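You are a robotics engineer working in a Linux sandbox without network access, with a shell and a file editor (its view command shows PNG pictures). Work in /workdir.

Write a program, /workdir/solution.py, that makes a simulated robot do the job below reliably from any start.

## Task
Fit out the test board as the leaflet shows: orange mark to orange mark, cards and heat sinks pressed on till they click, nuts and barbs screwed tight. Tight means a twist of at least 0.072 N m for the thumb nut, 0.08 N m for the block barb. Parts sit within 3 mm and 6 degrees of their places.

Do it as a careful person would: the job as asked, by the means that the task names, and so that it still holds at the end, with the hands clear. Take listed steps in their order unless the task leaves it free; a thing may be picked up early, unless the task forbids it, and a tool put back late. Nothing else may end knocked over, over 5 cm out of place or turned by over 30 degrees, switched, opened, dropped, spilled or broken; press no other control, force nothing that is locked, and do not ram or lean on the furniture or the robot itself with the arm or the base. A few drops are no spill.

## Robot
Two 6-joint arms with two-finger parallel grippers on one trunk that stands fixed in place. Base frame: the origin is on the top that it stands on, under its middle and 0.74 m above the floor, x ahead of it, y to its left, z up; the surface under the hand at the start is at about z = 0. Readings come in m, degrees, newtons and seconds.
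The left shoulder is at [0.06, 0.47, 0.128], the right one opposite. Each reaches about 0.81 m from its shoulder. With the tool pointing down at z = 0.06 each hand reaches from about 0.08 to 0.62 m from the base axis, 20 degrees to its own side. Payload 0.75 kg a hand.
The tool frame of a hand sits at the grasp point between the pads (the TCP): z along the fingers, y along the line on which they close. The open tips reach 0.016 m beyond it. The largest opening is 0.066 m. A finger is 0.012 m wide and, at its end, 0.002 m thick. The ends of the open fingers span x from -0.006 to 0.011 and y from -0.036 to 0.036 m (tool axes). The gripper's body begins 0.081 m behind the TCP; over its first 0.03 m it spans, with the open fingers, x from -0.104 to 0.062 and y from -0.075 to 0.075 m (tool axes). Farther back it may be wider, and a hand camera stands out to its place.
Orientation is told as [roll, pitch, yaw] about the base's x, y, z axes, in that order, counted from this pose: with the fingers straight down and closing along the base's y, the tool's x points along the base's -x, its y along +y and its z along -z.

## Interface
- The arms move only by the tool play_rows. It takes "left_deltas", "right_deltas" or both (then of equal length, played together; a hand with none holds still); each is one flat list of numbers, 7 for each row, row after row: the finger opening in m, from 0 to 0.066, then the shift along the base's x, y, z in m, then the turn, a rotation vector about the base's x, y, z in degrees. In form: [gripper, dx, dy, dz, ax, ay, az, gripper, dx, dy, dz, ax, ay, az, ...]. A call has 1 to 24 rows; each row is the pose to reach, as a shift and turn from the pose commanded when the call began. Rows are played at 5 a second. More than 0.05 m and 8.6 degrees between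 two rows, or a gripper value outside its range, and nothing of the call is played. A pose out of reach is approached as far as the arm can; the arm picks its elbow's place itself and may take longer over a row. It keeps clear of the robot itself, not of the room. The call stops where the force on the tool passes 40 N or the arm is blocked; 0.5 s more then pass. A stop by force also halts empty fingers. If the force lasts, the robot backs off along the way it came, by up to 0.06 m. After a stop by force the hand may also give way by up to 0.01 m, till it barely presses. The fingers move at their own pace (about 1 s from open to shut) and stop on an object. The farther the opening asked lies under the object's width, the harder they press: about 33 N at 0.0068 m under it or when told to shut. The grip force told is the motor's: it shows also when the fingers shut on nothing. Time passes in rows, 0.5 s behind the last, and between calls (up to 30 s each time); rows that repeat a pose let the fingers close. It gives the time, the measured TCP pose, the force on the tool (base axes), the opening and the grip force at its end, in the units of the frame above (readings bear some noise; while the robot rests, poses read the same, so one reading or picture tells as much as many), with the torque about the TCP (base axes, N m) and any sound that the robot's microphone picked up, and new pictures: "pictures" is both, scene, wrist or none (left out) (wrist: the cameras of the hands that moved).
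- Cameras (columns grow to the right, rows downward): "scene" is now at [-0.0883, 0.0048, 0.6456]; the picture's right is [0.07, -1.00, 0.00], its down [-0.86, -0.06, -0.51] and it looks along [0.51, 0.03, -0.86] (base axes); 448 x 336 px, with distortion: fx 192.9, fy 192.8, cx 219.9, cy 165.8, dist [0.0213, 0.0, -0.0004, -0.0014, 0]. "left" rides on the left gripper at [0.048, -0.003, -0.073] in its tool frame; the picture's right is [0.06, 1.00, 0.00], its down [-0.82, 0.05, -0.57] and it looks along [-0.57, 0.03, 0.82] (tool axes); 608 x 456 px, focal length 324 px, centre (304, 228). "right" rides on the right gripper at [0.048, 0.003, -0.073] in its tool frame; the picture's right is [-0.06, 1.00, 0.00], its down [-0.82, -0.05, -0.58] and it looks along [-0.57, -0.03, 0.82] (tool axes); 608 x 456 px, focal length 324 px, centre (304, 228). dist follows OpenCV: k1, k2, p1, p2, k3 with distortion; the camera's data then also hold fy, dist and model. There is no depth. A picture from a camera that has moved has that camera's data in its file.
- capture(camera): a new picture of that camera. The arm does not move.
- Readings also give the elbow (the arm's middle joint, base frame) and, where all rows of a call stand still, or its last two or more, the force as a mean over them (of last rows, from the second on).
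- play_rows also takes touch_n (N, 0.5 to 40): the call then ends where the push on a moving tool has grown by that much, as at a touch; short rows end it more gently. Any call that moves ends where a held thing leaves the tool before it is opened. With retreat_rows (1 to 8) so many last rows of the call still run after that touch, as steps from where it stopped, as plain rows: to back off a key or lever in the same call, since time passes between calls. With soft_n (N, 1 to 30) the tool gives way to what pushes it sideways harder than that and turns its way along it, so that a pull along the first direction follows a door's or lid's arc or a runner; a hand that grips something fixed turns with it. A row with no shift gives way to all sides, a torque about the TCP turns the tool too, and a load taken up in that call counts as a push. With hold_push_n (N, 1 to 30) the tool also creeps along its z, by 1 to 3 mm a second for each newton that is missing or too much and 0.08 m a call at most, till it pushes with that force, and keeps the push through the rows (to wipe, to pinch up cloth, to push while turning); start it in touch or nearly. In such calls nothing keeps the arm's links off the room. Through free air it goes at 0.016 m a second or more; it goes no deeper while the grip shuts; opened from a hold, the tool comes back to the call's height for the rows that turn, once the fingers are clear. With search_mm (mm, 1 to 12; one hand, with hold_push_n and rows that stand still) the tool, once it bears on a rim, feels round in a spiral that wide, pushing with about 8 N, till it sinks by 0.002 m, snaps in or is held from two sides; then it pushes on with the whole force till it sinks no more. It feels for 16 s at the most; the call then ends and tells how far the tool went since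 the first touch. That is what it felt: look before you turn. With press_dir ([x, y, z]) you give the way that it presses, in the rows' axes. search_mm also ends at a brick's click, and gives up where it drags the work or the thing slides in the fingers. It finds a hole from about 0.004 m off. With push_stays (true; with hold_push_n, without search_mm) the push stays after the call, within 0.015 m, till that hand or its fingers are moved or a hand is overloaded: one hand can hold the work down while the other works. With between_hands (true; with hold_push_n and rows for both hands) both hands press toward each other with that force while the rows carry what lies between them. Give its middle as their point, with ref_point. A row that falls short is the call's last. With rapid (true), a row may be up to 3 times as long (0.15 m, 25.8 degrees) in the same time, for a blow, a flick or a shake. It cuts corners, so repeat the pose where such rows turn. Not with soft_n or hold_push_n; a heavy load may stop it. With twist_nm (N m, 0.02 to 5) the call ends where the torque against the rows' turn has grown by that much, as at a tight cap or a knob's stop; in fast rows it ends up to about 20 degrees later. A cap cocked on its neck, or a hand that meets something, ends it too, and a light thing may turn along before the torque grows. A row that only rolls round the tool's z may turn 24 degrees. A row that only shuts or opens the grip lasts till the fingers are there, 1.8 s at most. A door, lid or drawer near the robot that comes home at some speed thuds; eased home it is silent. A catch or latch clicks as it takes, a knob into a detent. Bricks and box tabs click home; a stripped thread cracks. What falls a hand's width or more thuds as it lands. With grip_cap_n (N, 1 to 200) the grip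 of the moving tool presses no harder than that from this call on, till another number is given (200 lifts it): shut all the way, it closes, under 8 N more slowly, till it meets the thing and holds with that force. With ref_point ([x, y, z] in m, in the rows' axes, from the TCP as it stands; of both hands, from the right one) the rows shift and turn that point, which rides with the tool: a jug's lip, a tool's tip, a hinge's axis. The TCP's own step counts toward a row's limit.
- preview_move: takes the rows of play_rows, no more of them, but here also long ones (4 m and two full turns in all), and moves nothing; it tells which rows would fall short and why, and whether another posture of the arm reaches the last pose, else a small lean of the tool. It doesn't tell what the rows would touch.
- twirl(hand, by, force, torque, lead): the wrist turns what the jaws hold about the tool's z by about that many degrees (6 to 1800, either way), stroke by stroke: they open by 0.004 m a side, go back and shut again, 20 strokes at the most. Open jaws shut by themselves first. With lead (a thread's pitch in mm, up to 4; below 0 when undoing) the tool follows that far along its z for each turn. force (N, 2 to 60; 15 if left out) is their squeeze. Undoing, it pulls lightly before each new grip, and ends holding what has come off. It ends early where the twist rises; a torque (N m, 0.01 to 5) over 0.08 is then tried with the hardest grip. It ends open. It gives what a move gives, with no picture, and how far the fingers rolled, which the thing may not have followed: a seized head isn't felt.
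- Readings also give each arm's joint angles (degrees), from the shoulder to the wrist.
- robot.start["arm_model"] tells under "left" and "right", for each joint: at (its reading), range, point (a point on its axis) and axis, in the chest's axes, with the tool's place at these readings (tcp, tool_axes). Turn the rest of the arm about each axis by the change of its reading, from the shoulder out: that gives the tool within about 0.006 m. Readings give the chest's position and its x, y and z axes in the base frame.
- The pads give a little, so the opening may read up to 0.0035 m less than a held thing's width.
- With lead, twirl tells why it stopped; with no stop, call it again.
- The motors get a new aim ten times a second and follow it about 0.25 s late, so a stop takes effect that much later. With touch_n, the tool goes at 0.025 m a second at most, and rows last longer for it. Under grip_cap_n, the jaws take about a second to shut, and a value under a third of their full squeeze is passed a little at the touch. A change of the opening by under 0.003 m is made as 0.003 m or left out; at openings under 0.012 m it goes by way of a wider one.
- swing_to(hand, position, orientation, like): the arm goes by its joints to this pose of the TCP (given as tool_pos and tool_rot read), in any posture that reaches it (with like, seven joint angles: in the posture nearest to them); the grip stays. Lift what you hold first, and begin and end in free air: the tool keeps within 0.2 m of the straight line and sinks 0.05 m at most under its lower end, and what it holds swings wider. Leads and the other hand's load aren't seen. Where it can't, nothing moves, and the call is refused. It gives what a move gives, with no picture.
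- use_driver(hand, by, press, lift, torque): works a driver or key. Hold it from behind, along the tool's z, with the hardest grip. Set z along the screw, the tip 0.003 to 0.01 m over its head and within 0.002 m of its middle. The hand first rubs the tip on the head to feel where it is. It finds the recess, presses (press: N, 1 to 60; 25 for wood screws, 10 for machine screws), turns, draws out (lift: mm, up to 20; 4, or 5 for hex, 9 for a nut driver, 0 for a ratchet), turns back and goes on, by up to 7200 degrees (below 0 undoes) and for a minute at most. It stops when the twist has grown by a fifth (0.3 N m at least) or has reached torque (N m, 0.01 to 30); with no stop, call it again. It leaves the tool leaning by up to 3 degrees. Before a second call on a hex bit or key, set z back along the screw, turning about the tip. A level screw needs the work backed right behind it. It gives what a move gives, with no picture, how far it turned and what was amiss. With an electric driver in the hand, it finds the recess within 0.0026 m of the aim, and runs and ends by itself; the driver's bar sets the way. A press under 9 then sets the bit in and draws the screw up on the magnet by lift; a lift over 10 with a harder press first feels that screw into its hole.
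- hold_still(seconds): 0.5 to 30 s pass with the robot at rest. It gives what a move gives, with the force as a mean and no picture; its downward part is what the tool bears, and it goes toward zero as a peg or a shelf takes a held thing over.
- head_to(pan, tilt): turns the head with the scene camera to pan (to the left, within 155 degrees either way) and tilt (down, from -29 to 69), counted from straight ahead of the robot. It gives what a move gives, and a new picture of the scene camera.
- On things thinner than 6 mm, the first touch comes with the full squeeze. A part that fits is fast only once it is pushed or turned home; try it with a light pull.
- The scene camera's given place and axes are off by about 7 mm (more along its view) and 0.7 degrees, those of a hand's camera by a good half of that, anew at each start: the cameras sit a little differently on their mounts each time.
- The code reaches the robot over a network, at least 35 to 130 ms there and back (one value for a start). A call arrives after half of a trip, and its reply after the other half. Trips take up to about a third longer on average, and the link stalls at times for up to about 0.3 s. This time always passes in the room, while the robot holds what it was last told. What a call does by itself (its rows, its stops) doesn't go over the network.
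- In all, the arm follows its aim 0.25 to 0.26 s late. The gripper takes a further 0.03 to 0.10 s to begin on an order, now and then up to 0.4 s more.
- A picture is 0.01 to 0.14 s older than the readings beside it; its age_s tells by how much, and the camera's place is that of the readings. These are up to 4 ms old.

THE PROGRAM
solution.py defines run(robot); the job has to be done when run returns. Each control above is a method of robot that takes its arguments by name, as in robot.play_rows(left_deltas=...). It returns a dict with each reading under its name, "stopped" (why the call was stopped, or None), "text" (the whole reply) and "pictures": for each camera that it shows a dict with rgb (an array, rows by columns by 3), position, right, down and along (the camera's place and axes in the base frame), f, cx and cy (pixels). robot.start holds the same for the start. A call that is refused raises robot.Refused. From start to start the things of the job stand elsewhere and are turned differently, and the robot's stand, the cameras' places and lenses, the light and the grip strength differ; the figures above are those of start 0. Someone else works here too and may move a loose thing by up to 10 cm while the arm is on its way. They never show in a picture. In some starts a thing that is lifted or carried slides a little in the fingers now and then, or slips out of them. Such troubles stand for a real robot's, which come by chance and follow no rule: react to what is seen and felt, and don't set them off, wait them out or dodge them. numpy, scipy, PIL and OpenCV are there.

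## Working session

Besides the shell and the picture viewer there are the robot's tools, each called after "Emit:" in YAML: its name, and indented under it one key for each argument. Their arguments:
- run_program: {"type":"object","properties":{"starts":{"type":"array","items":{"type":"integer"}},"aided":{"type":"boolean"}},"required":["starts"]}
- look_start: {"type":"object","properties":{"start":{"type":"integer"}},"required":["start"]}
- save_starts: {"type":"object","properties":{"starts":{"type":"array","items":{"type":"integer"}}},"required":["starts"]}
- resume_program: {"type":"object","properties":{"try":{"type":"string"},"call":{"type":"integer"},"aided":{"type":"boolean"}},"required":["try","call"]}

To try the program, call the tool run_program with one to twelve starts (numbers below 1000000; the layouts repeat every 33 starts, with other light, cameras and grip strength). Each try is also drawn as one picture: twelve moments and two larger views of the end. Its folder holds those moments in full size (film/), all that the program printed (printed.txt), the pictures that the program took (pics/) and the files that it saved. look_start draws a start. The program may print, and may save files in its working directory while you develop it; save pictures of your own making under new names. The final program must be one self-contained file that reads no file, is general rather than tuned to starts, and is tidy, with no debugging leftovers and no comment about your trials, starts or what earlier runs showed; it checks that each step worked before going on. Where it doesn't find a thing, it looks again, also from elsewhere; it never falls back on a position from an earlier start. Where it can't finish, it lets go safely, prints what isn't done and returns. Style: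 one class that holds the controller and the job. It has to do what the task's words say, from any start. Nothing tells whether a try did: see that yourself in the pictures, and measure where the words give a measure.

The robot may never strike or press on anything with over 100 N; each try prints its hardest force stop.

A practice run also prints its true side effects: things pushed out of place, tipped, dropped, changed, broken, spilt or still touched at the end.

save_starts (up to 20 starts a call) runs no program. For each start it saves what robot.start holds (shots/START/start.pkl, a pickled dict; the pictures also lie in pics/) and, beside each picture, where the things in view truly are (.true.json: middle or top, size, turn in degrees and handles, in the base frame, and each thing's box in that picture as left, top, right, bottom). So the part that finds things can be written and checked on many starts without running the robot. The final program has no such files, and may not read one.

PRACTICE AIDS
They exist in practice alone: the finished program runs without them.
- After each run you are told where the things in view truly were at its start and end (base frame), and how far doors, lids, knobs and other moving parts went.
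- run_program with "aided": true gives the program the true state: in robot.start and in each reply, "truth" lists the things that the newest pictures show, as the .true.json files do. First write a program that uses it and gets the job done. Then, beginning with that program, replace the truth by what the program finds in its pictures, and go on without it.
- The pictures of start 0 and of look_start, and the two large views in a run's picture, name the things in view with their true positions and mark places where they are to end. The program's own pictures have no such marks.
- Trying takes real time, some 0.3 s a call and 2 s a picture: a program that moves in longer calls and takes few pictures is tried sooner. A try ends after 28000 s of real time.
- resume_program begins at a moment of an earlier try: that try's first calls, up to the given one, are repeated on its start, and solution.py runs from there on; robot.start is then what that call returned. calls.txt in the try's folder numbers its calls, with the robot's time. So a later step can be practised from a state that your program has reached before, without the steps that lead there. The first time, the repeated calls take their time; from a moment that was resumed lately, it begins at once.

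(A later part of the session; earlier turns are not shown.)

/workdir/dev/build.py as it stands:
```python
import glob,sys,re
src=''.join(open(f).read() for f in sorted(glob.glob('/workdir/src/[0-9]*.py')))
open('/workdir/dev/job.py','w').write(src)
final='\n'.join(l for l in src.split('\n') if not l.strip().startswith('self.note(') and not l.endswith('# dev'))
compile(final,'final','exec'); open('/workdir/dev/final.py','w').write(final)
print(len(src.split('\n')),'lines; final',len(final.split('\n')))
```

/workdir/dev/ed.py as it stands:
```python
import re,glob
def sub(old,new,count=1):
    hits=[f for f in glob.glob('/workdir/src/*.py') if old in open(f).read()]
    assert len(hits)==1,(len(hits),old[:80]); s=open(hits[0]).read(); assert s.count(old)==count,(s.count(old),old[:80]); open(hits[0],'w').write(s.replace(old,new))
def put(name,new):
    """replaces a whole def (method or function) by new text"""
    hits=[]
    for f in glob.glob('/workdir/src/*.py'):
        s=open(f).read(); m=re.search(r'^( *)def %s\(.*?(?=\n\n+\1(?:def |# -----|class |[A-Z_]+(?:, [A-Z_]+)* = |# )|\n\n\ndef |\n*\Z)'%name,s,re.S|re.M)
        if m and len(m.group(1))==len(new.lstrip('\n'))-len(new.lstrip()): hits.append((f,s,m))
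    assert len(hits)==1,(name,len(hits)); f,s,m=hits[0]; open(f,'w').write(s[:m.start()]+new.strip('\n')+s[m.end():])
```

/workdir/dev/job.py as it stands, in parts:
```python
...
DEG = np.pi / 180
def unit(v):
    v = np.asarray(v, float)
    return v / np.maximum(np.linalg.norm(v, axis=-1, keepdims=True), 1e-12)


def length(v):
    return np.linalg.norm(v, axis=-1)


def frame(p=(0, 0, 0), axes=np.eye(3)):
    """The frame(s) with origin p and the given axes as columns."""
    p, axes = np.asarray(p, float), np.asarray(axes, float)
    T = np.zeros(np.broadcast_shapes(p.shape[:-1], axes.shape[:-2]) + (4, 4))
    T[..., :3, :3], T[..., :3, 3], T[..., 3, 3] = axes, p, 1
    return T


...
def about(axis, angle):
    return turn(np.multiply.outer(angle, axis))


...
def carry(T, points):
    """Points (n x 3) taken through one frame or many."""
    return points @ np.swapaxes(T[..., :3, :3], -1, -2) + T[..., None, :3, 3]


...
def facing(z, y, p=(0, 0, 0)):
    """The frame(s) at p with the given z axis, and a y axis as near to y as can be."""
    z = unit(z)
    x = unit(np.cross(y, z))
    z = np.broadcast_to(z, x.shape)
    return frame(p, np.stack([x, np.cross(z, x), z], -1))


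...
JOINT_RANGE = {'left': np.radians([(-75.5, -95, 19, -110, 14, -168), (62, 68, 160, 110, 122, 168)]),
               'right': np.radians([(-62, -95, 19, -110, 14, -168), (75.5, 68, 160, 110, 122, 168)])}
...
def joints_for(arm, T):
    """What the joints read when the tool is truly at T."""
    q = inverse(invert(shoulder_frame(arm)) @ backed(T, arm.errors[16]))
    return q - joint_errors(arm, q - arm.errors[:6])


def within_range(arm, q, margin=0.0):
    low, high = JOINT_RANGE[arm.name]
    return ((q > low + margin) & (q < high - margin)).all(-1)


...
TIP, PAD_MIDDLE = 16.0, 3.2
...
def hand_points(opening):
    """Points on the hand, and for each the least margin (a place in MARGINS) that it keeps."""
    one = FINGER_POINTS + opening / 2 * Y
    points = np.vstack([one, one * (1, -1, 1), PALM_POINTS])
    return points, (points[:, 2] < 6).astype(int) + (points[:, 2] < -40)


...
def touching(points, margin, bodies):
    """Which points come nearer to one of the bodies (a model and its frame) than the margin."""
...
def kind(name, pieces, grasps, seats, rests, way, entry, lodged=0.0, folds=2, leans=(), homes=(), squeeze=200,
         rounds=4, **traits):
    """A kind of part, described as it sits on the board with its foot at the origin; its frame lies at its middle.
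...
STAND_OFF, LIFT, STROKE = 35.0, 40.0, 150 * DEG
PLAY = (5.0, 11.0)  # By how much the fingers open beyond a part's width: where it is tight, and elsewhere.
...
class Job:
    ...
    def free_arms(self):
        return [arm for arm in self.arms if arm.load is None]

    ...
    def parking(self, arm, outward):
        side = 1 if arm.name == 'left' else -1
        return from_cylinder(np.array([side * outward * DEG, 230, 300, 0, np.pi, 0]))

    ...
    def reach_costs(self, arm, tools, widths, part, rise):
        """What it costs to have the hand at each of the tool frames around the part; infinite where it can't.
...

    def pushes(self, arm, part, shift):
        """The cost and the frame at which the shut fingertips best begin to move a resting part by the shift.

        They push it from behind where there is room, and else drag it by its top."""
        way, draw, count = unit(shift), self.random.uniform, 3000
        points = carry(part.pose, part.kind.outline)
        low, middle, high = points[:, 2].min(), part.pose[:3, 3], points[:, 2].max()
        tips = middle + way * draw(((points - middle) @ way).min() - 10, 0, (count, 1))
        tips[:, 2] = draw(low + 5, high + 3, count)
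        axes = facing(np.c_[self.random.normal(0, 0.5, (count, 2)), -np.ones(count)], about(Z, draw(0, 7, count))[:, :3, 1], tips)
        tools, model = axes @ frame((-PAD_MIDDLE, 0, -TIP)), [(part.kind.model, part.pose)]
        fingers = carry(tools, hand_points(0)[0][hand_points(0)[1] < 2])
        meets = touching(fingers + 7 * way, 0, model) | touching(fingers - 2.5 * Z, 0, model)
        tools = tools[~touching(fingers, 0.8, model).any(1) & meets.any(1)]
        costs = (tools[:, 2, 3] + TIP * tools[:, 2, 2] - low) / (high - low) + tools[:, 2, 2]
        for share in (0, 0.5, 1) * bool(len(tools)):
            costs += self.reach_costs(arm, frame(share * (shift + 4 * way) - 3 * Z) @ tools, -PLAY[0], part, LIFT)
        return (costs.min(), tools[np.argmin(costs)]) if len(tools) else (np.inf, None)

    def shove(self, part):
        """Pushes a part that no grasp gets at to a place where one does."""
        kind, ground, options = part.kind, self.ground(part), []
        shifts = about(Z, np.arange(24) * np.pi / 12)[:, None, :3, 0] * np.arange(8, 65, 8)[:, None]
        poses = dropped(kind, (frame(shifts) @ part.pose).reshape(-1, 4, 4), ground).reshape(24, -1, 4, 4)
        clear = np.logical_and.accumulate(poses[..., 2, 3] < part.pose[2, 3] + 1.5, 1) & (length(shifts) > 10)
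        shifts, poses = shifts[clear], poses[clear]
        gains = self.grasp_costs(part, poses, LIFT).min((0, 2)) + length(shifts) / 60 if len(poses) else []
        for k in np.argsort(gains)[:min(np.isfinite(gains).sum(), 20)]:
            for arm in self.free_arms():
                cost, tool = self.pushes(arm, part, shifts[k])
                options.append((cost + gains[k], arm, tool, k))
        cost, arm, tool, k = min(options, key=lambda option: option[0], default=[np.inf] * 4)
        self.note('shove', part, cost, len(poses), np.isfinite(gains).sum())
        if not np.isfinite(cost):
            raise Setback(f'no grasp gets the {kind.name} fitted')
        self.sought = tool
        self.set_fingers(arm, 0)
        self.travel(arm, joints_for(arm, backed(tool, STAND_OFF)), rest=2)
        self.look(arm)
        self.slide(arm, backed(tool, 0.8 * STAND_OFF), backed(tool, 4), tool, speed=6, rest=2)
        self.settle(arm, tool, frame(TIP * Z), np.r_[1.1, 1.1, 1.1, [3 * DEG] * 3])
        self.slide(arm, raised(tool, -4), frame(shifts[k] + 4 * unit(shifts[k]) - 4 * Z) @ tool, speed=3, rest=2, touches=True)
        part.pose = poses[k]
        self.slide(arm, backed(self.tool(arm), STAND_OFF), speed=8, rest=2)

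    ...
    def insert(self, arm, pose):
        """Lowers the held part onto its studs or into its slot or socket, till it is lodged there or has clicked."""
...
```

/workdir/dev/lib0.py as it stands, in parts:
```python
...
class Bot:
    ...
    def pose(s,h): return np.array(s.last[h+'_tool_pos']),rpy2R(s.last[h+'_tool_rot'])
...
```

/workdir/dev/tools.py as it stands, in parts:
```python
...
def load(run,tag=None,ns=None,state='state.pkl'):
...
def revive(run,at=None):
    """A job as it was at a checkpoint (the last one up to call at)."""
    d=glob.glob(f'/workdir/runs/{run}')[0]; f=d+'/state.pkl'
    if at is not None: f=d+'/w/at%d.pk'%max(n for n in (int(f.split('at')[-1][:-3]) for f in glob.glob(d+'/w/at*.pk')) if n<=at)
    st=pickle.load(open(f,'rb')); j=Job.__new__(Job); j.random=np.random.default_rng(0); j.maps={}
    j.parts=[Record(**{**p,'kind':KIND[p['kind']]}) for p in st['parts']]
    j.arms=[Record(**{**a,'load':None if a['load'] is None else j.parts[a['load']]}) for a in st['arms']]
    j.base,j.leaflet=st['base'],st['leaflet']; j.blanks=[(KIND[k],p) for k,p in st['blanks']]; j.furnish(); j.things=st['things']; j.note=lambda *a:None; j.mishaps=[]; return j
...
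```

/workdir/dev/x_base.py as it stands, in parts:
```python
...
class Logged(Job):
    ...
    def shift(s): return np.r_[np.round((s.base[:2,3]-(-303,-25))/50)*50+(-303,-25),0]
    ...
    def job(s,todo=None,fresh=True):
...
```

```bash
cd /workdir/dev; cat > /tmp/x.py <<'EOF'
from ed import *
put('pushes','''
    def pushes(self, arm, part, shift):
        """The cost and the frame at which the shut fingertips best begin to move a resting part by the shift.

        They push it from behind where there is room, and else drag it by its top."""
        way, draw, count = unit(shift), self.random.uniform, 15000
        points = carry(part.pose, part.kind.outline)
        low, middle, high = points[:, 2].min(), part.pose[:3, 3], points[:, 2].max()
        tips = middle + way * draw(((points - middle) @ way).min() - 10, 0.3 * part.kind.radius, (count, 1))
        tips[:, 2] = draw(low + 5, high + 3, count)
        leans = self.random.normal(size=(count, 2)) * draw(0.3, 1, (count, 1))
        tools = facing(np.c_[leans, -np.ones(count)], about(Z, draw(0, 7, count))[:, :3, 1], tips) @ frame((-PAD_MIDDLE, 0, -TIP))
        tools, model = tools[within_range(arm, joints_for(arm, tools))][:2500], [(part.kind.model, part.pose)]
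        fingers = carry(tools, hand_points(0)[0][hand_points(0)[1] < 2])
        meets = touching(fingers + 7 * way, 0, model) | touching(fingers - 2.5 * Z, 0, model)
        tools = tools[~touching(fingers, 0.8, model).any(1) & meets.any(1)]
        tips = tools[:, :3, 3] + TIP * tools[:, :3, 2]
        costs = (tips[:, 2] - low) / (high - low) + tools[:, 2, 2] + (tips[:, 2] > high) * length((tips - middle)[:, :2]) / 30
        for share in np.linspace(0, 1, 4)[:4 * len(tools)]:
            costs += self.reach_costs(arm, frame(share * (shift + 4 * way) - 3 * Z) @ tools, -PLAY[0], part, LIFT)
        return (costs.min(), tools[np.argmin(costs)]) if len(tools) else (np.inf, None)
''')
sub("np.arange(8, 65, 8)[:, None]","np.arange(8, 161, 8)[:, None]")
sub("""        for k in np.argsort(gains)[:min(np.isfinite(gains).sum(), 20)]:
            for arm in self.free_arms():
""","""        for k in np.argsort(gains)[:min(np.isfinite(gains).sum(), 60)][::3]:
            for arm in self.free_arms():
""")
EOF
PYTHONPATH=. python3 /tmp/x.py && python3 build.py; cat > /tmp/t6.py <<'EOF'
from tools import *
j=revive('031_start90',1452); k=KIND['graphics card']; part=next(p for p in j.parts if p.kind is k)
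V,st=load('031_start90',ns=range(1456,1462)); part.pose=next(T for kk,T,s in V[-1].parts if kk==k.name); part.seen=part.pose
print(part.pose, JOINT_RANGE['left']/DEG)
for arm in j.arms: arm.q=j.parking(arm,25)
pu=j.pushes
def spy(arm,part,shift):
    c,t=pu(arm,part,shift)
    if arm.name=='left': print(arm.name,shift.round(),'%.1f'%c,None if t is None else (carry(t,np.array([[PAD_MIDDLE,0,TIP]]))[0].round(),t[:3,2].round(2),(joints_for(arm,t)/DEG).round()))
    return c,t
j.pushes=spy; j.note=print
def stop(*a,**k): raise SystemExit
j.set_fingers=stop
t=time.time()
try: j.shove(part)
finally: print(time.time()-t)
EOF
./py /tmp/t6.py 2>&1 | cut -c1-200 | tail -40
```

```text
2649 lines; final 2626

       [[  0.  ,  -1.  ,   0.  ,  -0.  ],
        [ -1.  ,   0.  ,   0.  ,   3.2 ],
        [  0.  ,   0.  ,  -1.  ,  29.  ],
        [  0.  ,   0.  ,   0.  ,   1.  ]],

       [[  0.  ,   1.  ,   0.  ,  -0.  ],
        [  0.87,   0.  ,  -0.5 ,   0.73],
        [ -0.5 ,   0.  ,  -0.87,  29.66],
        [  0.  ,   0.  ,   0.  ,   1.  ]],

       ...,

       [[ -0.29,   0.  ,   0.96,  -9.62],
        [ -0.96,   0.  ,  -0.29,  62.23],
        [  0.  ,  -1.  ,   0.  ,   7.  ],
        [  0.  ,   0.  ,   0.  ,   1.  ]],

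       [[  0.51,   0.  ,   0.86, -11.08],
        [  0.86,   0.  ,  -0.51,  58.92],
        [  0.  ,   1.  ,   0.  ,   7.  ],
        [  0.  ,   0.  ,   0.  ,   1.  ]],

       [[ -0.51,   0.  ,   0.86,  -7.79],
        [ -0.86,   0.  ,  -0.51,  64.4 ],
        [  0.  ,  -1.  ,   0.  ,   7.  ],
        [  0.  ,   0.  ,   0.  ,   1.  ]]], shape=(78, 4, 4)), width=array([16.5, 16.5, 16.5, 16.5, 16.5, 16.5, 16.5, 16.5, 16.5, 16.5, 16.5, 16.5, 16.5, 16.5, 16.5, 16.5, 16.5, 16.5, 16.5, 16.5, 16.5
       16.5, 16.5, 16.5, 16.5, 16.5, 16.5, 16.5, 16.5, 16.5, 16.5, 16.5, 16.5, 16.5, 16.5, 16.5, 16.5, 50. , 50. , 50. , 50. , 50. , 50. , 50. , 50. , 50. , 50. , 50. , 50. , 50. , 50. ,
       50. , 50. , 50. , 50. , 50. , 50. , 50. , 50. , 50. , 50. , 50. , 50. , 50. , 50. , 50. , 50. , 50. , 50. ]), fits=array([ True,  True,  True,  True,  True,  True,  True,  True,  True,  True,  
        True,  True,  True,  True, False, False, False, False, False, False, False, False, False, False, False, False, False, False, False, False, False, False, False, False, False, False,
       False, False, False, False, False, False, False, False, False, False, False, False, False, False, False, False, False, False, False, False, False, False, False, False, False, False]), cost=arra
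       1.  , 1.  , 2.  , 1.5 , 1.5 , 1.5 , 2.  , 2.  , 1.  , 1.  , 2.  , 2.  , 1.5 , 1.5 , 1.5 , 2.  , 1.15, 1.15, 1.  , 1.  , 1.3 , 1.3 , 1.6 , 1.6 , 1.15, 1.15, 1.  , 1.  , 1.3 , 1.3 ,
       1.6 , 1.6 , 1.15, 1.15, 1.  , 1.  , 1.3 , 1.3 , 1.6 , 1.6 , 1.15, 1.15, 1.  , 1.  , 1.3 , 1.3 , 1.6 , 1.6 ])), pose=array([[   0.  ,   -0.15,    0.99, -258.93],
       [   0.  ,   -0.99,   -0.15,  205.43],
       [   1.  ,    0.  ,   -0.  ,    8.52],
       [   0.  ,    0.  ,    0.  ,    1.  ]]), score=np.float64(0.6816379806651988), seat=None, failures=0, seen=array([[   0.  ,   -0.15,    0.99, -258.93],
       [   0.  ,   -0.99,   -0.15,  205.43],
       [   1.  ,    0.  ,   -0.  ,    8.52],
       [   0.  ,    0.  ,    0.  ,    1.  ]])) 5.175257229886193 291 13
0.8256292343139648
```

```bash
cd /workdir/dev && python3 build.py && ./py lint.py 2>&1 | tail -20; cat /workdir/solution.py; cat x_base.py; ls /workdir/runs | tail -15; df -h /workdir | tail -1; free -m
```

```text
2649 lines; final 2626
undefined set()
self? {'note'}
unused ['run', '__init__', 'run'] []
[ True  True] [] True
import sys; sys.path.insert(0,'/workdir/dev')
from x_base import *
def run(robot):
    Logged.patience=800; Logged.limit=3500
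    Logged(robot).job()
import sys,time,pickle,os,traceback,re; sys.path.insert(0,'/workdir/dev')
from job import *
np.set_printoptions(precision=2,suppress=True,linewidth=190)
KIND={k.name:k for k in KINDS}
def plain(bodies):
    names={id(m):n for n,m in dict(F1=FINGERS[1],F0=FINGERS[-1],PALM=PALM,FORE=FORE,UPPER=UPPER).items()}; names.update({id(k.model):k.name for k in KINDS})
    return [(names[id(m)],T) for m,T in bodies]
def fmt(x):
    if isinstance(x,np.ndarray) and x.shape==(6,): return '[%.1f %.1f %.1f | %.1f %.1f %.1f]'%(*x[:3],*x[3:]/DEG)
    if isinstance(x,np.ndarray): return str(x.round(1))
    return '%.2f'%x if isinstance(x,(float,np.floating)) else str(x)
def gname(kind,g):
    n=[i for i,h in enumerate(kind.grasps) if h is g]
    return n[0] if n else 'IMPROVISED skew %.0f span %.0f'%(length(gap(g.start,g.tool)[3:])/DEG,g.span)
class Logged(Job):
    limit=3000; patience=600; t=0; t_add=0
    def __init__(s,robot):
        sys.stdout=open('out.txt','w',buffering=1); os.makedirs('w',exist_ok=True)
        s.n=0; s.tag=''; s.things={}; s.moves=[]; s.views=[]; s.t0=time.time(); s.reply=robot.start; super().__init__(robot); s.heed(robot.start)
        s.start_no=int(re.search(r'start(\d+)',os.getcwd()).group(1))
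    def heed(s,r):
        s.truth=r.get('truth') or []
        for t in s.truth:
            c=np.array(t['centre'])*1000
            for k in list(s.things):
                if k[0]==t['name'] and length(c-k[1:])<5: del s.things[k]
            s.things[(t['name'],*c)]=t
    def shift(s): return np.r_[np.round((s.base[:2,3]-(-303,-25))/50)*50+(-303,-25),0]
    def true_near(s,part,place=None):
        place=part.pose[:3,3] if place is None else place
        c=[(np.array(t['centre'])*1000+s.shift(),t) for t in s.truth if t['name']==part.kind.name]
        if not c: return ''
        p,t=min(c,key=lambda c:length(c[0]-place)); return 'true %s yaw %s tilt %s'%(p.round(),t.get('yaw'),t.get('tilt'))
    def note(s,what,part,*a):
        print('%4d'%s.n,what,*[fmt(x) for x in a], ('%s at %s up %s %s'%(part.kind.name,part.pose[:3,3].round(1),part.pose[2,:3].round(2),s.true_near(part))) if what in('examined','verified','doubtful','not found') else '', ' '.join('%.2f'%f.value for f in getattr(part,'fits',[])) if what in('examined','doubtful','not found') else '')
    def call(s,control,**a):
        if s.limit and (s.t>s.limit or s.t-s.t_add>s.patience): raise TimeoutError('guard')
        try: r=super().call(control,**a)
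        except Setback as e: print('    ',s.n,'REFUSED',e); raise
        s.n+=1; s.heed(r); s.reply=r; s.t=r.get('t') or s.t
        extra=[l for l in r['text'].split('\n') if l and not l.startswith(('t:','left_','right_','chest','head pan','left joints','right joints','truth','stops so far'))]
        if control not in('capture','head_to') and extra: print('    ',s.n,control,'|'.join(extra)[:420],'| stopped:' if r.get('stopped') else '',r.get('stopped') or '')
        return r
    def play(s,arm,rows,opening=None,touches=False,**o):
        q0,l0=arm.q,arm.aim; ok=super().play(arm,rows,opening,touches,**o); s.moves.append((s.n,arm.name,q0,l0,np.array(rows),arm.q,arm.aim,np.r_[arm.force,arm.torque],ok,{**o,'touches':touches})); return ok
    def shoot(s,cam):
        v=super().shoot(cam); v.n=s.n; cv2.imwrite('w/%03d.png'%s.n,v.rgb[:,:,::-1]); return v
    def place_view(s,v):
        v=super().place_view(v); a=v.arm
        if not hasattr(v,'tag'): v.tag,v.truth=s.tag,s.truth
        pickle.dump(dict(n=v.n,tag=v.tag,arm=a.name,q=v.q,pose=v.pose,tool=v.tool,width=v.width,f=v.f,fix=v.fix,truth=v.truth,blockers=plain(v.blockers),cover=plain(v.cover),
            mount=mount_frame(a),load=a.load and (a.load.kind.name,a.grasp,a.grip),parts=[(p.kind.name,p.pose,p.seat) for p in s.parts]),open('w/%03d.pkl'%v.n,'wb'))
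        return v
    def save(s,name='state.pkl'):
        ix=lambda p:None if p is None else [i for i,q in enumerate(s.parts) if q is p][0]
        pickle.dump(dict(n=s.n,arms=[{**vars(a),'load':ix(a.load)} for a in s.arms],base=s.base,moves=s.moves if name=='state.pkl' else [],things=s.things,leaflet=s.leaflet,blanks=[(k.name,p) for k,p in s.blanks],
            parts=[{**{k:v for k,v in vars(p).items() if k not in('views','fits')},'kind':p.kind.name} for p in s.parts]),open(name,'wb'))
        print('saved',name,s.n,'calls',round(time.time()-s.t0),'s real',round(time.process_time(),1),'s cpu, t',s.now())
    def now(s): return s.reply.get('t') or s.reply.get('time') or (re.search(r't: ([\d.]+)',s.reply.get('text','')) or [0,None])[1]
    def mark(s): s.save('w/at%d.pk'%s.n)
    def restore(s,name):
        st=pickle.load(open(name,'rb')); s.parts=[Record(**{**p,'kind':KIND[p['kind']]}) for p in st['parts']]
        s.arms=[Record(**{**a,'load':None if a['load'] is None else s.parts[a['load']]}) for a in st['arms']]
        s.base,s.leaflet,s.n=st['base'],st['leaflet'],st['n']; s.blanks=[(KIND[k],p) for k,p in st['blanks']]; s.furnish(); s.read(s.robot.start)
    def quick(s):
        import glob
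        for d in sorted(glob.glob('/workdir/runs/*_start%d'%s.start_no))[::-1]:
            f=sorted(glob.glob(d+'/w/at*.pk'),key=lambda f:int(f.split('at')[-1][:-3]))
            if f and int(d.split('/')[-1][:3])>=22 and int(f[0].split('at')[-1][:-3])>60:
                s.restore(f[0]); s.n=0; print('quick from',f[0])
                for a in s.arms: a.aim,a.adrift=a.q,True; s.follow(a,s.arc_way(a.q,s.parking(a,0)),50); a.stray=np.zeros(6)
                for p in s.parts:
                    if p.kind is SPRING and p.pose[2,2]<0: p.pose=p.pose@UPSIDE_DOWN
                return True
        return False
    def fit(s,arm,seat,pose): s.mark(); return super().fit(arm,seat,pose)
    def add(s,kind): s.t_add=s.t; print('=====',kind.name,'t',s.t); s.mark(); return super().add(kind)
    def hand_over(s,arm,*a): print('     hand over from',arm.name); return super().hand_over(arm,*a)
    def search(s,kind): print('     search',kind.name,s.missed_at); return super().search(kind)
    def take(s,arm,part,grasp):
        T=part.pose@grasp.start; print('     take',part.kind.name,arm.name,gname(part.kind,grasp),'lean %.0f'%np.degrees(np.arccos(np.clip(-T[2,2],-1,1))),'w',grasp.width,'fits',grasp.fits); return super().take(arm,part,grasp)
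    def job(s,todo=None,fresh=True):
        try:
            if fresh=='quick' and s.quick(): pass
            elif fresh: s.start_up(); print('missing',[(k.name,s.missing(k)) for k in KINDS if s.missing(k)],'t',s.reply.get('t'))
            for kind in ([KINDS[k] for k in todo] if todo else [k for k in KINDS for _ in s.free_seats(k)]):
                try: s.add(kind)
                except Setback as e:
                    print('GAVE UP',e); s.stand_down()
                    if kind.name in('water block','mounting spring'): break
            s.stand_down(); print('LEFT',[(k.name,len(s.free_seats(k))) for k in KINDS if s.free_seats(k)])
        except Exception: print(traceback.format_exc())
        finally: s.save()
029_start15
030_start75
030_start76
031_start69
031_start83
031_start84
031_start86
031_start87
031_start88
031_start90
031_start92
031_start93
031_start94
031_start96
031_start97
/dev/vda        252G   13G   69G  16% /
               total        used        free      shared  buff/cache   available
Mem:            3984         398        3188          13         664        3586
Swap:              0           0           0
```

```bash
cd /workdir/src && wc -l *.py && cat 85_fit.py
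```

```text
   242 10_geometry.py
   110 15_solids.py
    33 20_pads.py
   145 22_room.py
   208 24_parts.py
   112 30_camera.py
   111 35_fit.py
   253 40_search.py
   438 60_robot.py
   227 70_find.py
   152 75_plan.py
   278 80_handle.py
   339 85_fit.py
  2648 total

    # -------------------------------------------------------------------------- fitting

    def height_over(self, arm, pose):
        return gap(self.held_pose(arm), pose)[2]

    def off_line(self, arm, pose):
        foot = frame(arm.load.kind.foot)
        return length(gap(self.held_pose(arm) @ foot, pose @ foot)[:2])

    def dip(self, arm, pose):
        """Brings the held part down on its first touch over the pose, the last of the way by the shoulder alone."""
        kind = arm.load.kind
        touch = joints_for(arm, nudged(raised(pose, kind.entry) @ invert(arm.grip), -arm.stray))
        down = -np.eye(6)[1] / jacobian(touch)[2, 1]
        leeway = np.r_[0.7, 0.7, 2, 1.2 * DEG, 1.2 * DEG, 0.6 / kind.radius if kind.folds else 10 * DEG]
        self.settle(arm, nudged(true_tool(arm, touch - 3 * down), arm.stray), arm.grip @ frame(kind.foot), leeway, 4)
        self.note('aimed', arm.load, gap(self.held_pose(arm), pose))
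        if self.off_line(arm, pose) > 3.5:
            raise Setback(f'the {kind.name} does not get over its place')
        depth = self.height_over(arm, pose) - kind.entry + 5
        self.bear(arm, arm.q + np.outer([0.3, 0.6, 0.85, 1, 1], depth * down))
        self.note('dipped', arm.load, gap(self.held_pose(arm), pose), arm.force)

    def bear(self, arm, rows):
        if not self.play(arm, rows, touches=True):
            raise Setback(self.halt)

    def feel(self, arm, pose, sunk):
        """Leads the held part's foot along a widening spiral by the wrist, bearing down lightly, till it has sunk."""
        kind, t = arm.load.kind, np.linspace(0, 1, 49)[1:]
        foot = (invert(shoulder_frame(arm)) @ self.held_pose(arm) @ frame(kind.foot))[:3, 3]
        slopes, rows = jacobian(arm.q + joint_errors(arm, arm.q), foot), np.tile(arm.q, (len(t), 1))
        spiral = (0.5 + 3 * t)[:, None] * np.c_[np.cos(12 * np.pi * t), np.sin(12 * np.pi * t), 0 * t]
        rows[:, 3:] += spiral @ np.linalg.inv(slopes[[0, 1, 5], 3:]).T
        rows[:, 1] -= 4 / slopes[2, 1]
        for stretch in np.split(rows, 4)[:kind.rounds]:
            if self.height_over(arm, pose) > sunk:
                self.bear(arm, stretch)
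                self.note('  spiral', None, gap(self.held_pose(arm), pose), arm.force)

    def insert(self, arm, pose):
        """Lowers the held part onto its studs or into its slot or socket, till it is lodged there or has clicked."""
        part, kind = arm.load, arm.load.kind
        witness = self.call_witness(arm) if len(kind.homes) or part.failures or arm.share < 0.25 else None
        depth = kind.entry - kind.lodged
        sunk = kind.lodged + max(0.3 * depth - 0.7, depth - 3.2, 1.1)
        self.check_grip(arm, witness)
        for attempt in range(6):
            if not self.is_free(arm, joints_for(arm, raised(pose, 2) @ invert(arm.grip))[None], ignored=part, alone=True)[0]:
                raise Setback(f'the {kind.name} has shifted in the fingers')
            self.slide(arm, raised(pose, kind.entry + 7) @ invert(arm.grip), speed=6, rest=2)
            self.check_grip(arm, witness)
            self.clicked = False
            self.dip(arm, frame(np.r_[self.random.normal(0, 0.25 * attempt, 2), 0]) @ pose)
            self.feel(arm, pose, sunk)
            height = self.height_over(arm, pose)
            if kind.lodged + 1 < height < sunk:
                self.slide(arm, frame(-np.r_[gap(self.held_pose(arm), pose)[:2] / 2, height - kind.lodged + 3]) @ self.tool(arm),
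                           speed=3, rest=2, touches=True)
                self.note('lowered', arm.load, gap(self.held_pose(arm), pose), arm.force)
            if self.clicked and kind.way == 'press':
                return
            if kind.folds and kind.entry > 4:
                self.check_grip(arm, witness)
            height = max(self.height_over(arm, pose), proud_of(kind, self.held_pose(arm), pose) - 0.025 * kind.radius)
            self.note('lodged', arm.load, height)
            bar = min(sunk + 0.5 * attempt, kind.lodged + np.clip(0.55 * depth, 1.5, 4)) + 3.5 * (not depth)
            if height < bar and self.off_line(arm, pose) < 3 + 0.02 * kind.radius:
                return
            self.lift_off(arm, pose)
            witness = witness or self.call_witness(arm)
            self.check_grip(arm, witness)
        raise Setback(f'the {kind.name} does not go in')

    def lift_off(self, arm, pose):
        self.slide(arm, raised(self.tool(arm), arm.load.kind.entry + 9 - self.height_over(arm, pose)), speed=4, rest=2)

    def bearing(self, arm, force):
        """The joints' aims at which the tool bears down on what it touches with about that force."""
        return arm.q - force * jacobian(arm.q)[2] / STIFFNESS

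    def press(self, arm, limit):
        """Bears down harder and harder, till a click is heard or the force has reached the limit. Tells whether it clicked."""
        lowest = self.tool(arm)[2, 3] - 11
        for force in np.arange(8, 70, 4):
            if self.clicked or arm.force[2] > limit or self.halt or self.tool(arm)[2, 3] < lowest:
                break
            self.play(arm, [self.bearing(arm, force)] * 2, touches=True)
            self.note('press', None, force, arm.force, self.tool(arm)[2, 3] - lowest - 11, self.clicked)
        self.relax(arm)
        return self.clicked

    def press_on_top(self, arm, part, axes):
        """Presses a lodged part home with the shut fingertips, with the tool's axes as given."""
        spot = carry(part.pose, np.array([np.r_[part.kind.foot[:2] / 2, part.kind.half[2]]]))[0]
        tool = frame(spot, axes) @ frame((-PAD_MIDDLE, 0, -TIP))
        self.set_fingers(arm, 0)
        self.travel(arm, joints_for(arm, raised(tool, 25)))
        self.slide(arm, raised(tool, 6), speed=8, rest=2)
        self.look(arm)
        self.settle(arm, raised(tool, 5), frame(TIP * Z), np.r_[0.7, 0.7, 2, [3 * DEG] * 3])
        self.slide(arm, raised(tool, -3), speed=3, rest=2, touches=True)
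        self.press(arm, 25 if len(part.kind.homes) else 34)
        self.slide(arm, raised(self.tool(arm), STAND_OFF), speed=10, rest=2)

    def roll(self, arm, goal, pace, push=0, **options):
        """Turns the last joint to the goal at that pace (degrees a row). Tells whether it got there."""
        rows = np.tile(self.bearing(arm, push), (int(abs(goal - arm.q[5]) / (pace * DEG)) + 1, 1))
        rows[:, 5] = np.linspace(arm.q[5], goal, len(rows) + 1)[1:]
        return self.play(arm, rows, touches=push > 0, **options)

    def regrip(self, arm, pose, squeeze):
        """Opens the fingers, rolls the hand back and shuts it again on a round part that stands at the pose.

        Tells whether it has got hold of it."""
        def centre(leeway):
            tool = facing(-Z, self.tool(arm)[:3, 1], (pose @ arm.grasp.tool)[:3, 3])
            self.note('regrip', arm.load, gap(self.tool(arm), tool))
            with contextlib.suppress(Setback):
                self.settle(arm, tool, frame(10 * Z), leeway * np.r_[1.3, 1.3, 1.6, 2 * DEG, 2 * DEG, 10 * DEG])

        self.play(arm, [arm.q], arm.grasp.width + 8)
        centre(1.5)
        self.roll(arm, -STROKE, 22)
        centre(1)
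        self.shut(arm, squeeze)
        return self.holds(arm)

    def screw(self, arm, pose, height):
        """Screws the part down from that height, lightly and stroke by stroke, then firmly and slowly.

        Tells whether it is tight."""
        kind, lowest = arm.load.kind, height - 1.5 * arm.load.kind.pitch
        self.shut(arm, 12)
        while height > -3.5 * kind.pitch and self.holds(arm):
            start = arm.q[5]
            free = self.roll(arm, STROKE, 22, 3 * (height > lowest), twist_nm=0.06)
            height -= kind.pitch * max(arm.q[5] - start, 1) / (2 * np.pi)
            self.note('stroke', arm.load, free, (arm.q[5] - start) / DEG, height, arm.torque, arm.force, arm.width, self.height_over(arm, pose))
            if not free and self.regrip(arm, raised(pose, max(height, 0)), 200):
                start = arm.q[5]  # dev
                free = self.roll(arm, arm.q[5] + 70 * DEG, 3, twist_nm=1.6 * kind.torque)
                self.note('tighten', arm.load, free, (arm.q[5] - start) / DEG, arm.torque, arm.force, arm.width)
                if not free and 'torque grew' in self.halt and self.holds(arm):
                    return True
            self.regrip(arm, raised(pose, max(height, 0)), 12)
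        return False

    def screw_on(self, arm, part, grasp, pose, height):
        """Takes hold of a part that stands at that height over its seat, and screws it further. Tells whether it is tight."""
        tool = raised(pose, height) @ grasp.tool
        self.set_fingers(arm, grasp.width + 8)
        self.travel(arm, joints_for(arm, backed(tool, STAND_OFF)), rest=2)
        self.look(arm)
        self.slide(arm, backed(tool, 0.8 * STAND_OFF), backed(tool, 4), tool, speed=8, rest=2)
        arm.load, arm.grasp, arm.grip = part, grasp, invert(grasp.tool)
        tight = self.regrip(arm, raised(pose, height), 12) and self.screw(arm, pose, height)
        self.let_go(arm)
        return tight

    def height_seen(self, arm, part, pose, expected):
        """How far new pictures show the part standing over the pose; None if they don't show it there.

        Of fits that are about as good, the one nearest to the expected height counts."""
        kind, part.pose = part.kind, raised(pose, expected)
        for _ in range(2):
            sights = self.sights_of(part, self.look_closely(part, [arm, self.other(arm)]))
            fits = [fit_edges(sights, raised(pose, height), doubt_of((1, 1, 2), 3 if kind.folds else 1))
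                    for height in np.arange(0, min(kind.entry, 7) + 1, 2)]
            seen, _, share = max(fits, key=lambda fit: fit[2] - 0.012 * abs(gap(fit[0], part.pose)[2]))
            part.pose = seen if share > 0.2 else part.pose
            self.note('verified', part, gap(seen, pose), share, 'proud', proud_of(kind, seen, pose))
            if share > 0.2 and length(gap(seen, pose)[:2]) < 2.5:
                return proud_of(kind, seen, pose)
        return None

    def lay_home(self, arm, pose):
        """Lets go of the lodged part. Tells whether the pictures show it home."""
        part = arm.load
        self.let_go(arm)
        height = self.height_seen(arm, part, pose, 0)
        return height is not None and height < min(0.6 * part.kind.entry, 2.5)

    def press_home(self, arm, pose):
        """Presses the lodged part on. Tells whether it has clicked.

        One that stands on edge in a slot is rather drawn out and tried anew than pressed by its top, which tilts it."""
        part, axes = arm.load, self.tool(arm)[:3, :3]
        if not self.press(arm, 26) and len(part.kind.homes) and part.failures < 5:
            self.lift_off(arm, pose)
            return False
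        self.let_go(arm)
        for _ in range(3):
            if self.clicked or self.height_seen(arm, part, pose, part.kind.lodged) is None:
                break
            self.press_on_top(arm, part, axes)
        part.pose = pose if self.clicked else part.pose
        return self.clicked

    def screw_home(self, arm, pose):
        """Screws the lodged part on. Tells whether it is tight and does not stand proud."""
        part, grasp = arm.load, arm.grasp
        tight = self.screw(arm, pose, part.kind.lodged)
        self.let_go(arm)
        for tries_left in range(3, -1, -1):
            height = self.height_seen(arm, part, pose, 0 if tight else part.kind.lodged)
            if height is None or not tries_left or tight and height < 2:
                return tight
            tight = self.screw_on(arm, part, grasp, pose, max(height, 0))

    def fit(self, arm, seat, pose):
        """Fits the held part at that seat, and notes it as seated once the click, the twist or the pictures say so."""
        part, kind, self.sought = arm.load, arm.load.kind, pose @ invert(arm.grip)
        self.travel(arm, joints_for(arm, raised(self.sought, kind.entry + 25)), rest=2)
        self.insert(arm, pose)
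        if not {'lay': self.lay_home, 'press': self.press_home, 'screw': self.screw_home}[kind.way](arm, pose):
            raise Setback(f'the {kind.name} is not home')
        part.seat = seat

    # -------------------------------------------------------------------------- the order of work

    def start_up(self):
        """Finds the board, the arms' errors, the leaflet and the parts."""
        self.find_board()
        views = []
        for arm in self.nearest_arms(np.zeros(2)):
            self.furnish(75, 30)
            views += self.calibrate(arm)
        views = [self.place_view(view) for view in views]
        self.find_leaflet(views)
        self.take_stock(views, TABLE, True)

    def advance(self, part, aside=False):
        """Takes a part to its seat, or to a stop on the table. Tells whether there was a way to take it.

        A part that has twice failed to go in from one grip is gripped anew first."""
        anew = self.holder(part) is not None and part.failures % 2 == 0
        plan = self.plan(part, anew, aside) if self.holder(part) else self.pick_up(part, aside)
        for step in range(5 if plan else 0):
            if self.holder(part):
                self.move_on(self.holder(part), plan, not (aside or anew and step == 0))
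        return plan is not None

    def on_board(self, part):
        points = carry(part.pose, part.kind.outline)
        return touching(points * (1, 1, 0) + 10 * Z, -2, [(PCB, UPRIGHT)]).any()

    def next_part(self, kind):
        """The part to deal with next: one in hand, one in trouble, one that lies on the board, or the handiest."""
        def rank(part):
            ease = self.choose_grasp(part, self.plan(part, False))[0] if part.kind is kind else 0
            return not self.holder(part), part.failures % 4 == 0, not self.on_board(part), ease

        return min((part for part in self.loose_parts()
                    if part.kind is kind or self.holder(part) or self.on_board(part) and part.failures < 3),
                   key=rank, default=None)

    def make_room(self, part):
        """Sets the nearest loose neighbour of a part aside; failing that, pushes the part itself into the open."""
        own = cKDTree(carry(part.pose, part.kind.outline))
        gaps = [(own.query(carry(other.pose, other.kind.outline))[0].min(), other)
                for other in self.loose_parts() if other is not part and not at_home(other.kind, other.pose[None])[0]]
        for distance, other in sorted(gaps, key=lambda entry: entry[0]):
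            if distance < 70 and self.advance(other, True):
                return
        self.shove(part)

    def recover(self, arm):
        """After a setback: notes a part that has been lost, and gets the hand clear of what is around it."""
        self.relax(arm)
        if arm.load is not None:
            self.make_do(arm)
        if arm.load is not None and not self.holds(arm):
            part, pose, arm.load = arm.load, self.held_pose(arm), None
            part.pose = dropped(part.kind, pose[None], self.ground(part))[0]
        if not self.is_free(arm, arm.q[None], 2, alone=arm.load is not None)[0]:
            tool = self.tool(arm)
            goal = backed(tool, STAND_OFF) if arm.load is None else raised(tool, 30)
            self.follow(arm, self.straight_way(arm, tool, goal), 8, rest=2)

    def goes_through(self, step, *arguments):
        """Does a step, and recovers if that ends in a setback. Tells whether it ended without one."""
        self.sought = None
        try:
            step(*arguments)
            return True
        except Setback as setback:
            print(f'Setback: {setback}.')
        self.mishaps += [self.sought] * (self.sought is not None)
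        for arm in self.arms:
            with contextlib.suppress(Setback):
                self.recover(arm)
        return False

    def deal_with(self, part, kind):
        """Takes a part of that kind onward and any other out of the way, or makes room for doing so."""
        if not self.advance(part, part.kind is not kind):
            self.make_room(part)

    def add(self, kind):
        """Fits one more part of that kind."""
        wanted, self.mishaps = len(self.free_seats(kind)) - 1, []
        for _ in range(16):
            in_stock = any(part.kind is kind for part in self.loose_parts())
            if self.missing(kind) > in_stock * self.written_off.get(kind.name, 0) and len(self.free_arms()) == 2:
                self.goes_through(self.search, kind)
                self.written_off[kind.name] = self.missing(kind)
            part = self.next_part(kind)
            if part is None:
                raise Setback(f'a {kind.name} is not to be found')
            part.failures += not self.goes_through(self.deal_with, part, kind)
            if len(self.free_seats(kind)) == wanted:
                return
        raise Setback(f'the {kind.name} does not get fitted')

    def stand_down(self):
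        """Puts down what the hands still hold, and takes them clear of the board."""
        for arm in self.arms * 3:
            if arm.load is not None:
                self.goes_through(self.advance, arm.load, True)
        for arm in self.arms:
            self.goes_through(self.park, arm)

    def run(self):
        try:
            self.start_up()
            for kind in KINDS:
                while self.free_seats(kind):
                    self.add(kind)
        except Setback as setback:
            left = ', '.join(f'{len(self.free_seats(kind))} x {kind.name}' for kind in KINDS if self.free_seats(kind))
            print(f'Stopped: {setback}. Not done: {left}.')
        if self.fixed is not None:
            self.stand_down()


def run(robot):
    Job(robot).run()
```

```bash
cd /workdir && cat > solution.py <<'E'
import sys; sys.path.insert(0,'/workdir/dev')
from x_base import *
def run(robot):
    Logged.patience=600; Logged.limit=1000
    j=Logged(robot)
    j.job({94:[0,1,4,5,6,7,9],96:[0,2,3,4,5,6,9]}.get(j.start_no,[8,8,8,8,9]))
E
(while true; do sleep 20; ps -eo rss,cmd --sort=-rss | grep -i python | head -12 | awk '{printf "%d ",$1/1024} END {print ""}'; free -m | awk '/Mem/{print "used",$3}'; done > /tmp/mem.log 2>&1 &)
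```

```text
(no output)
```

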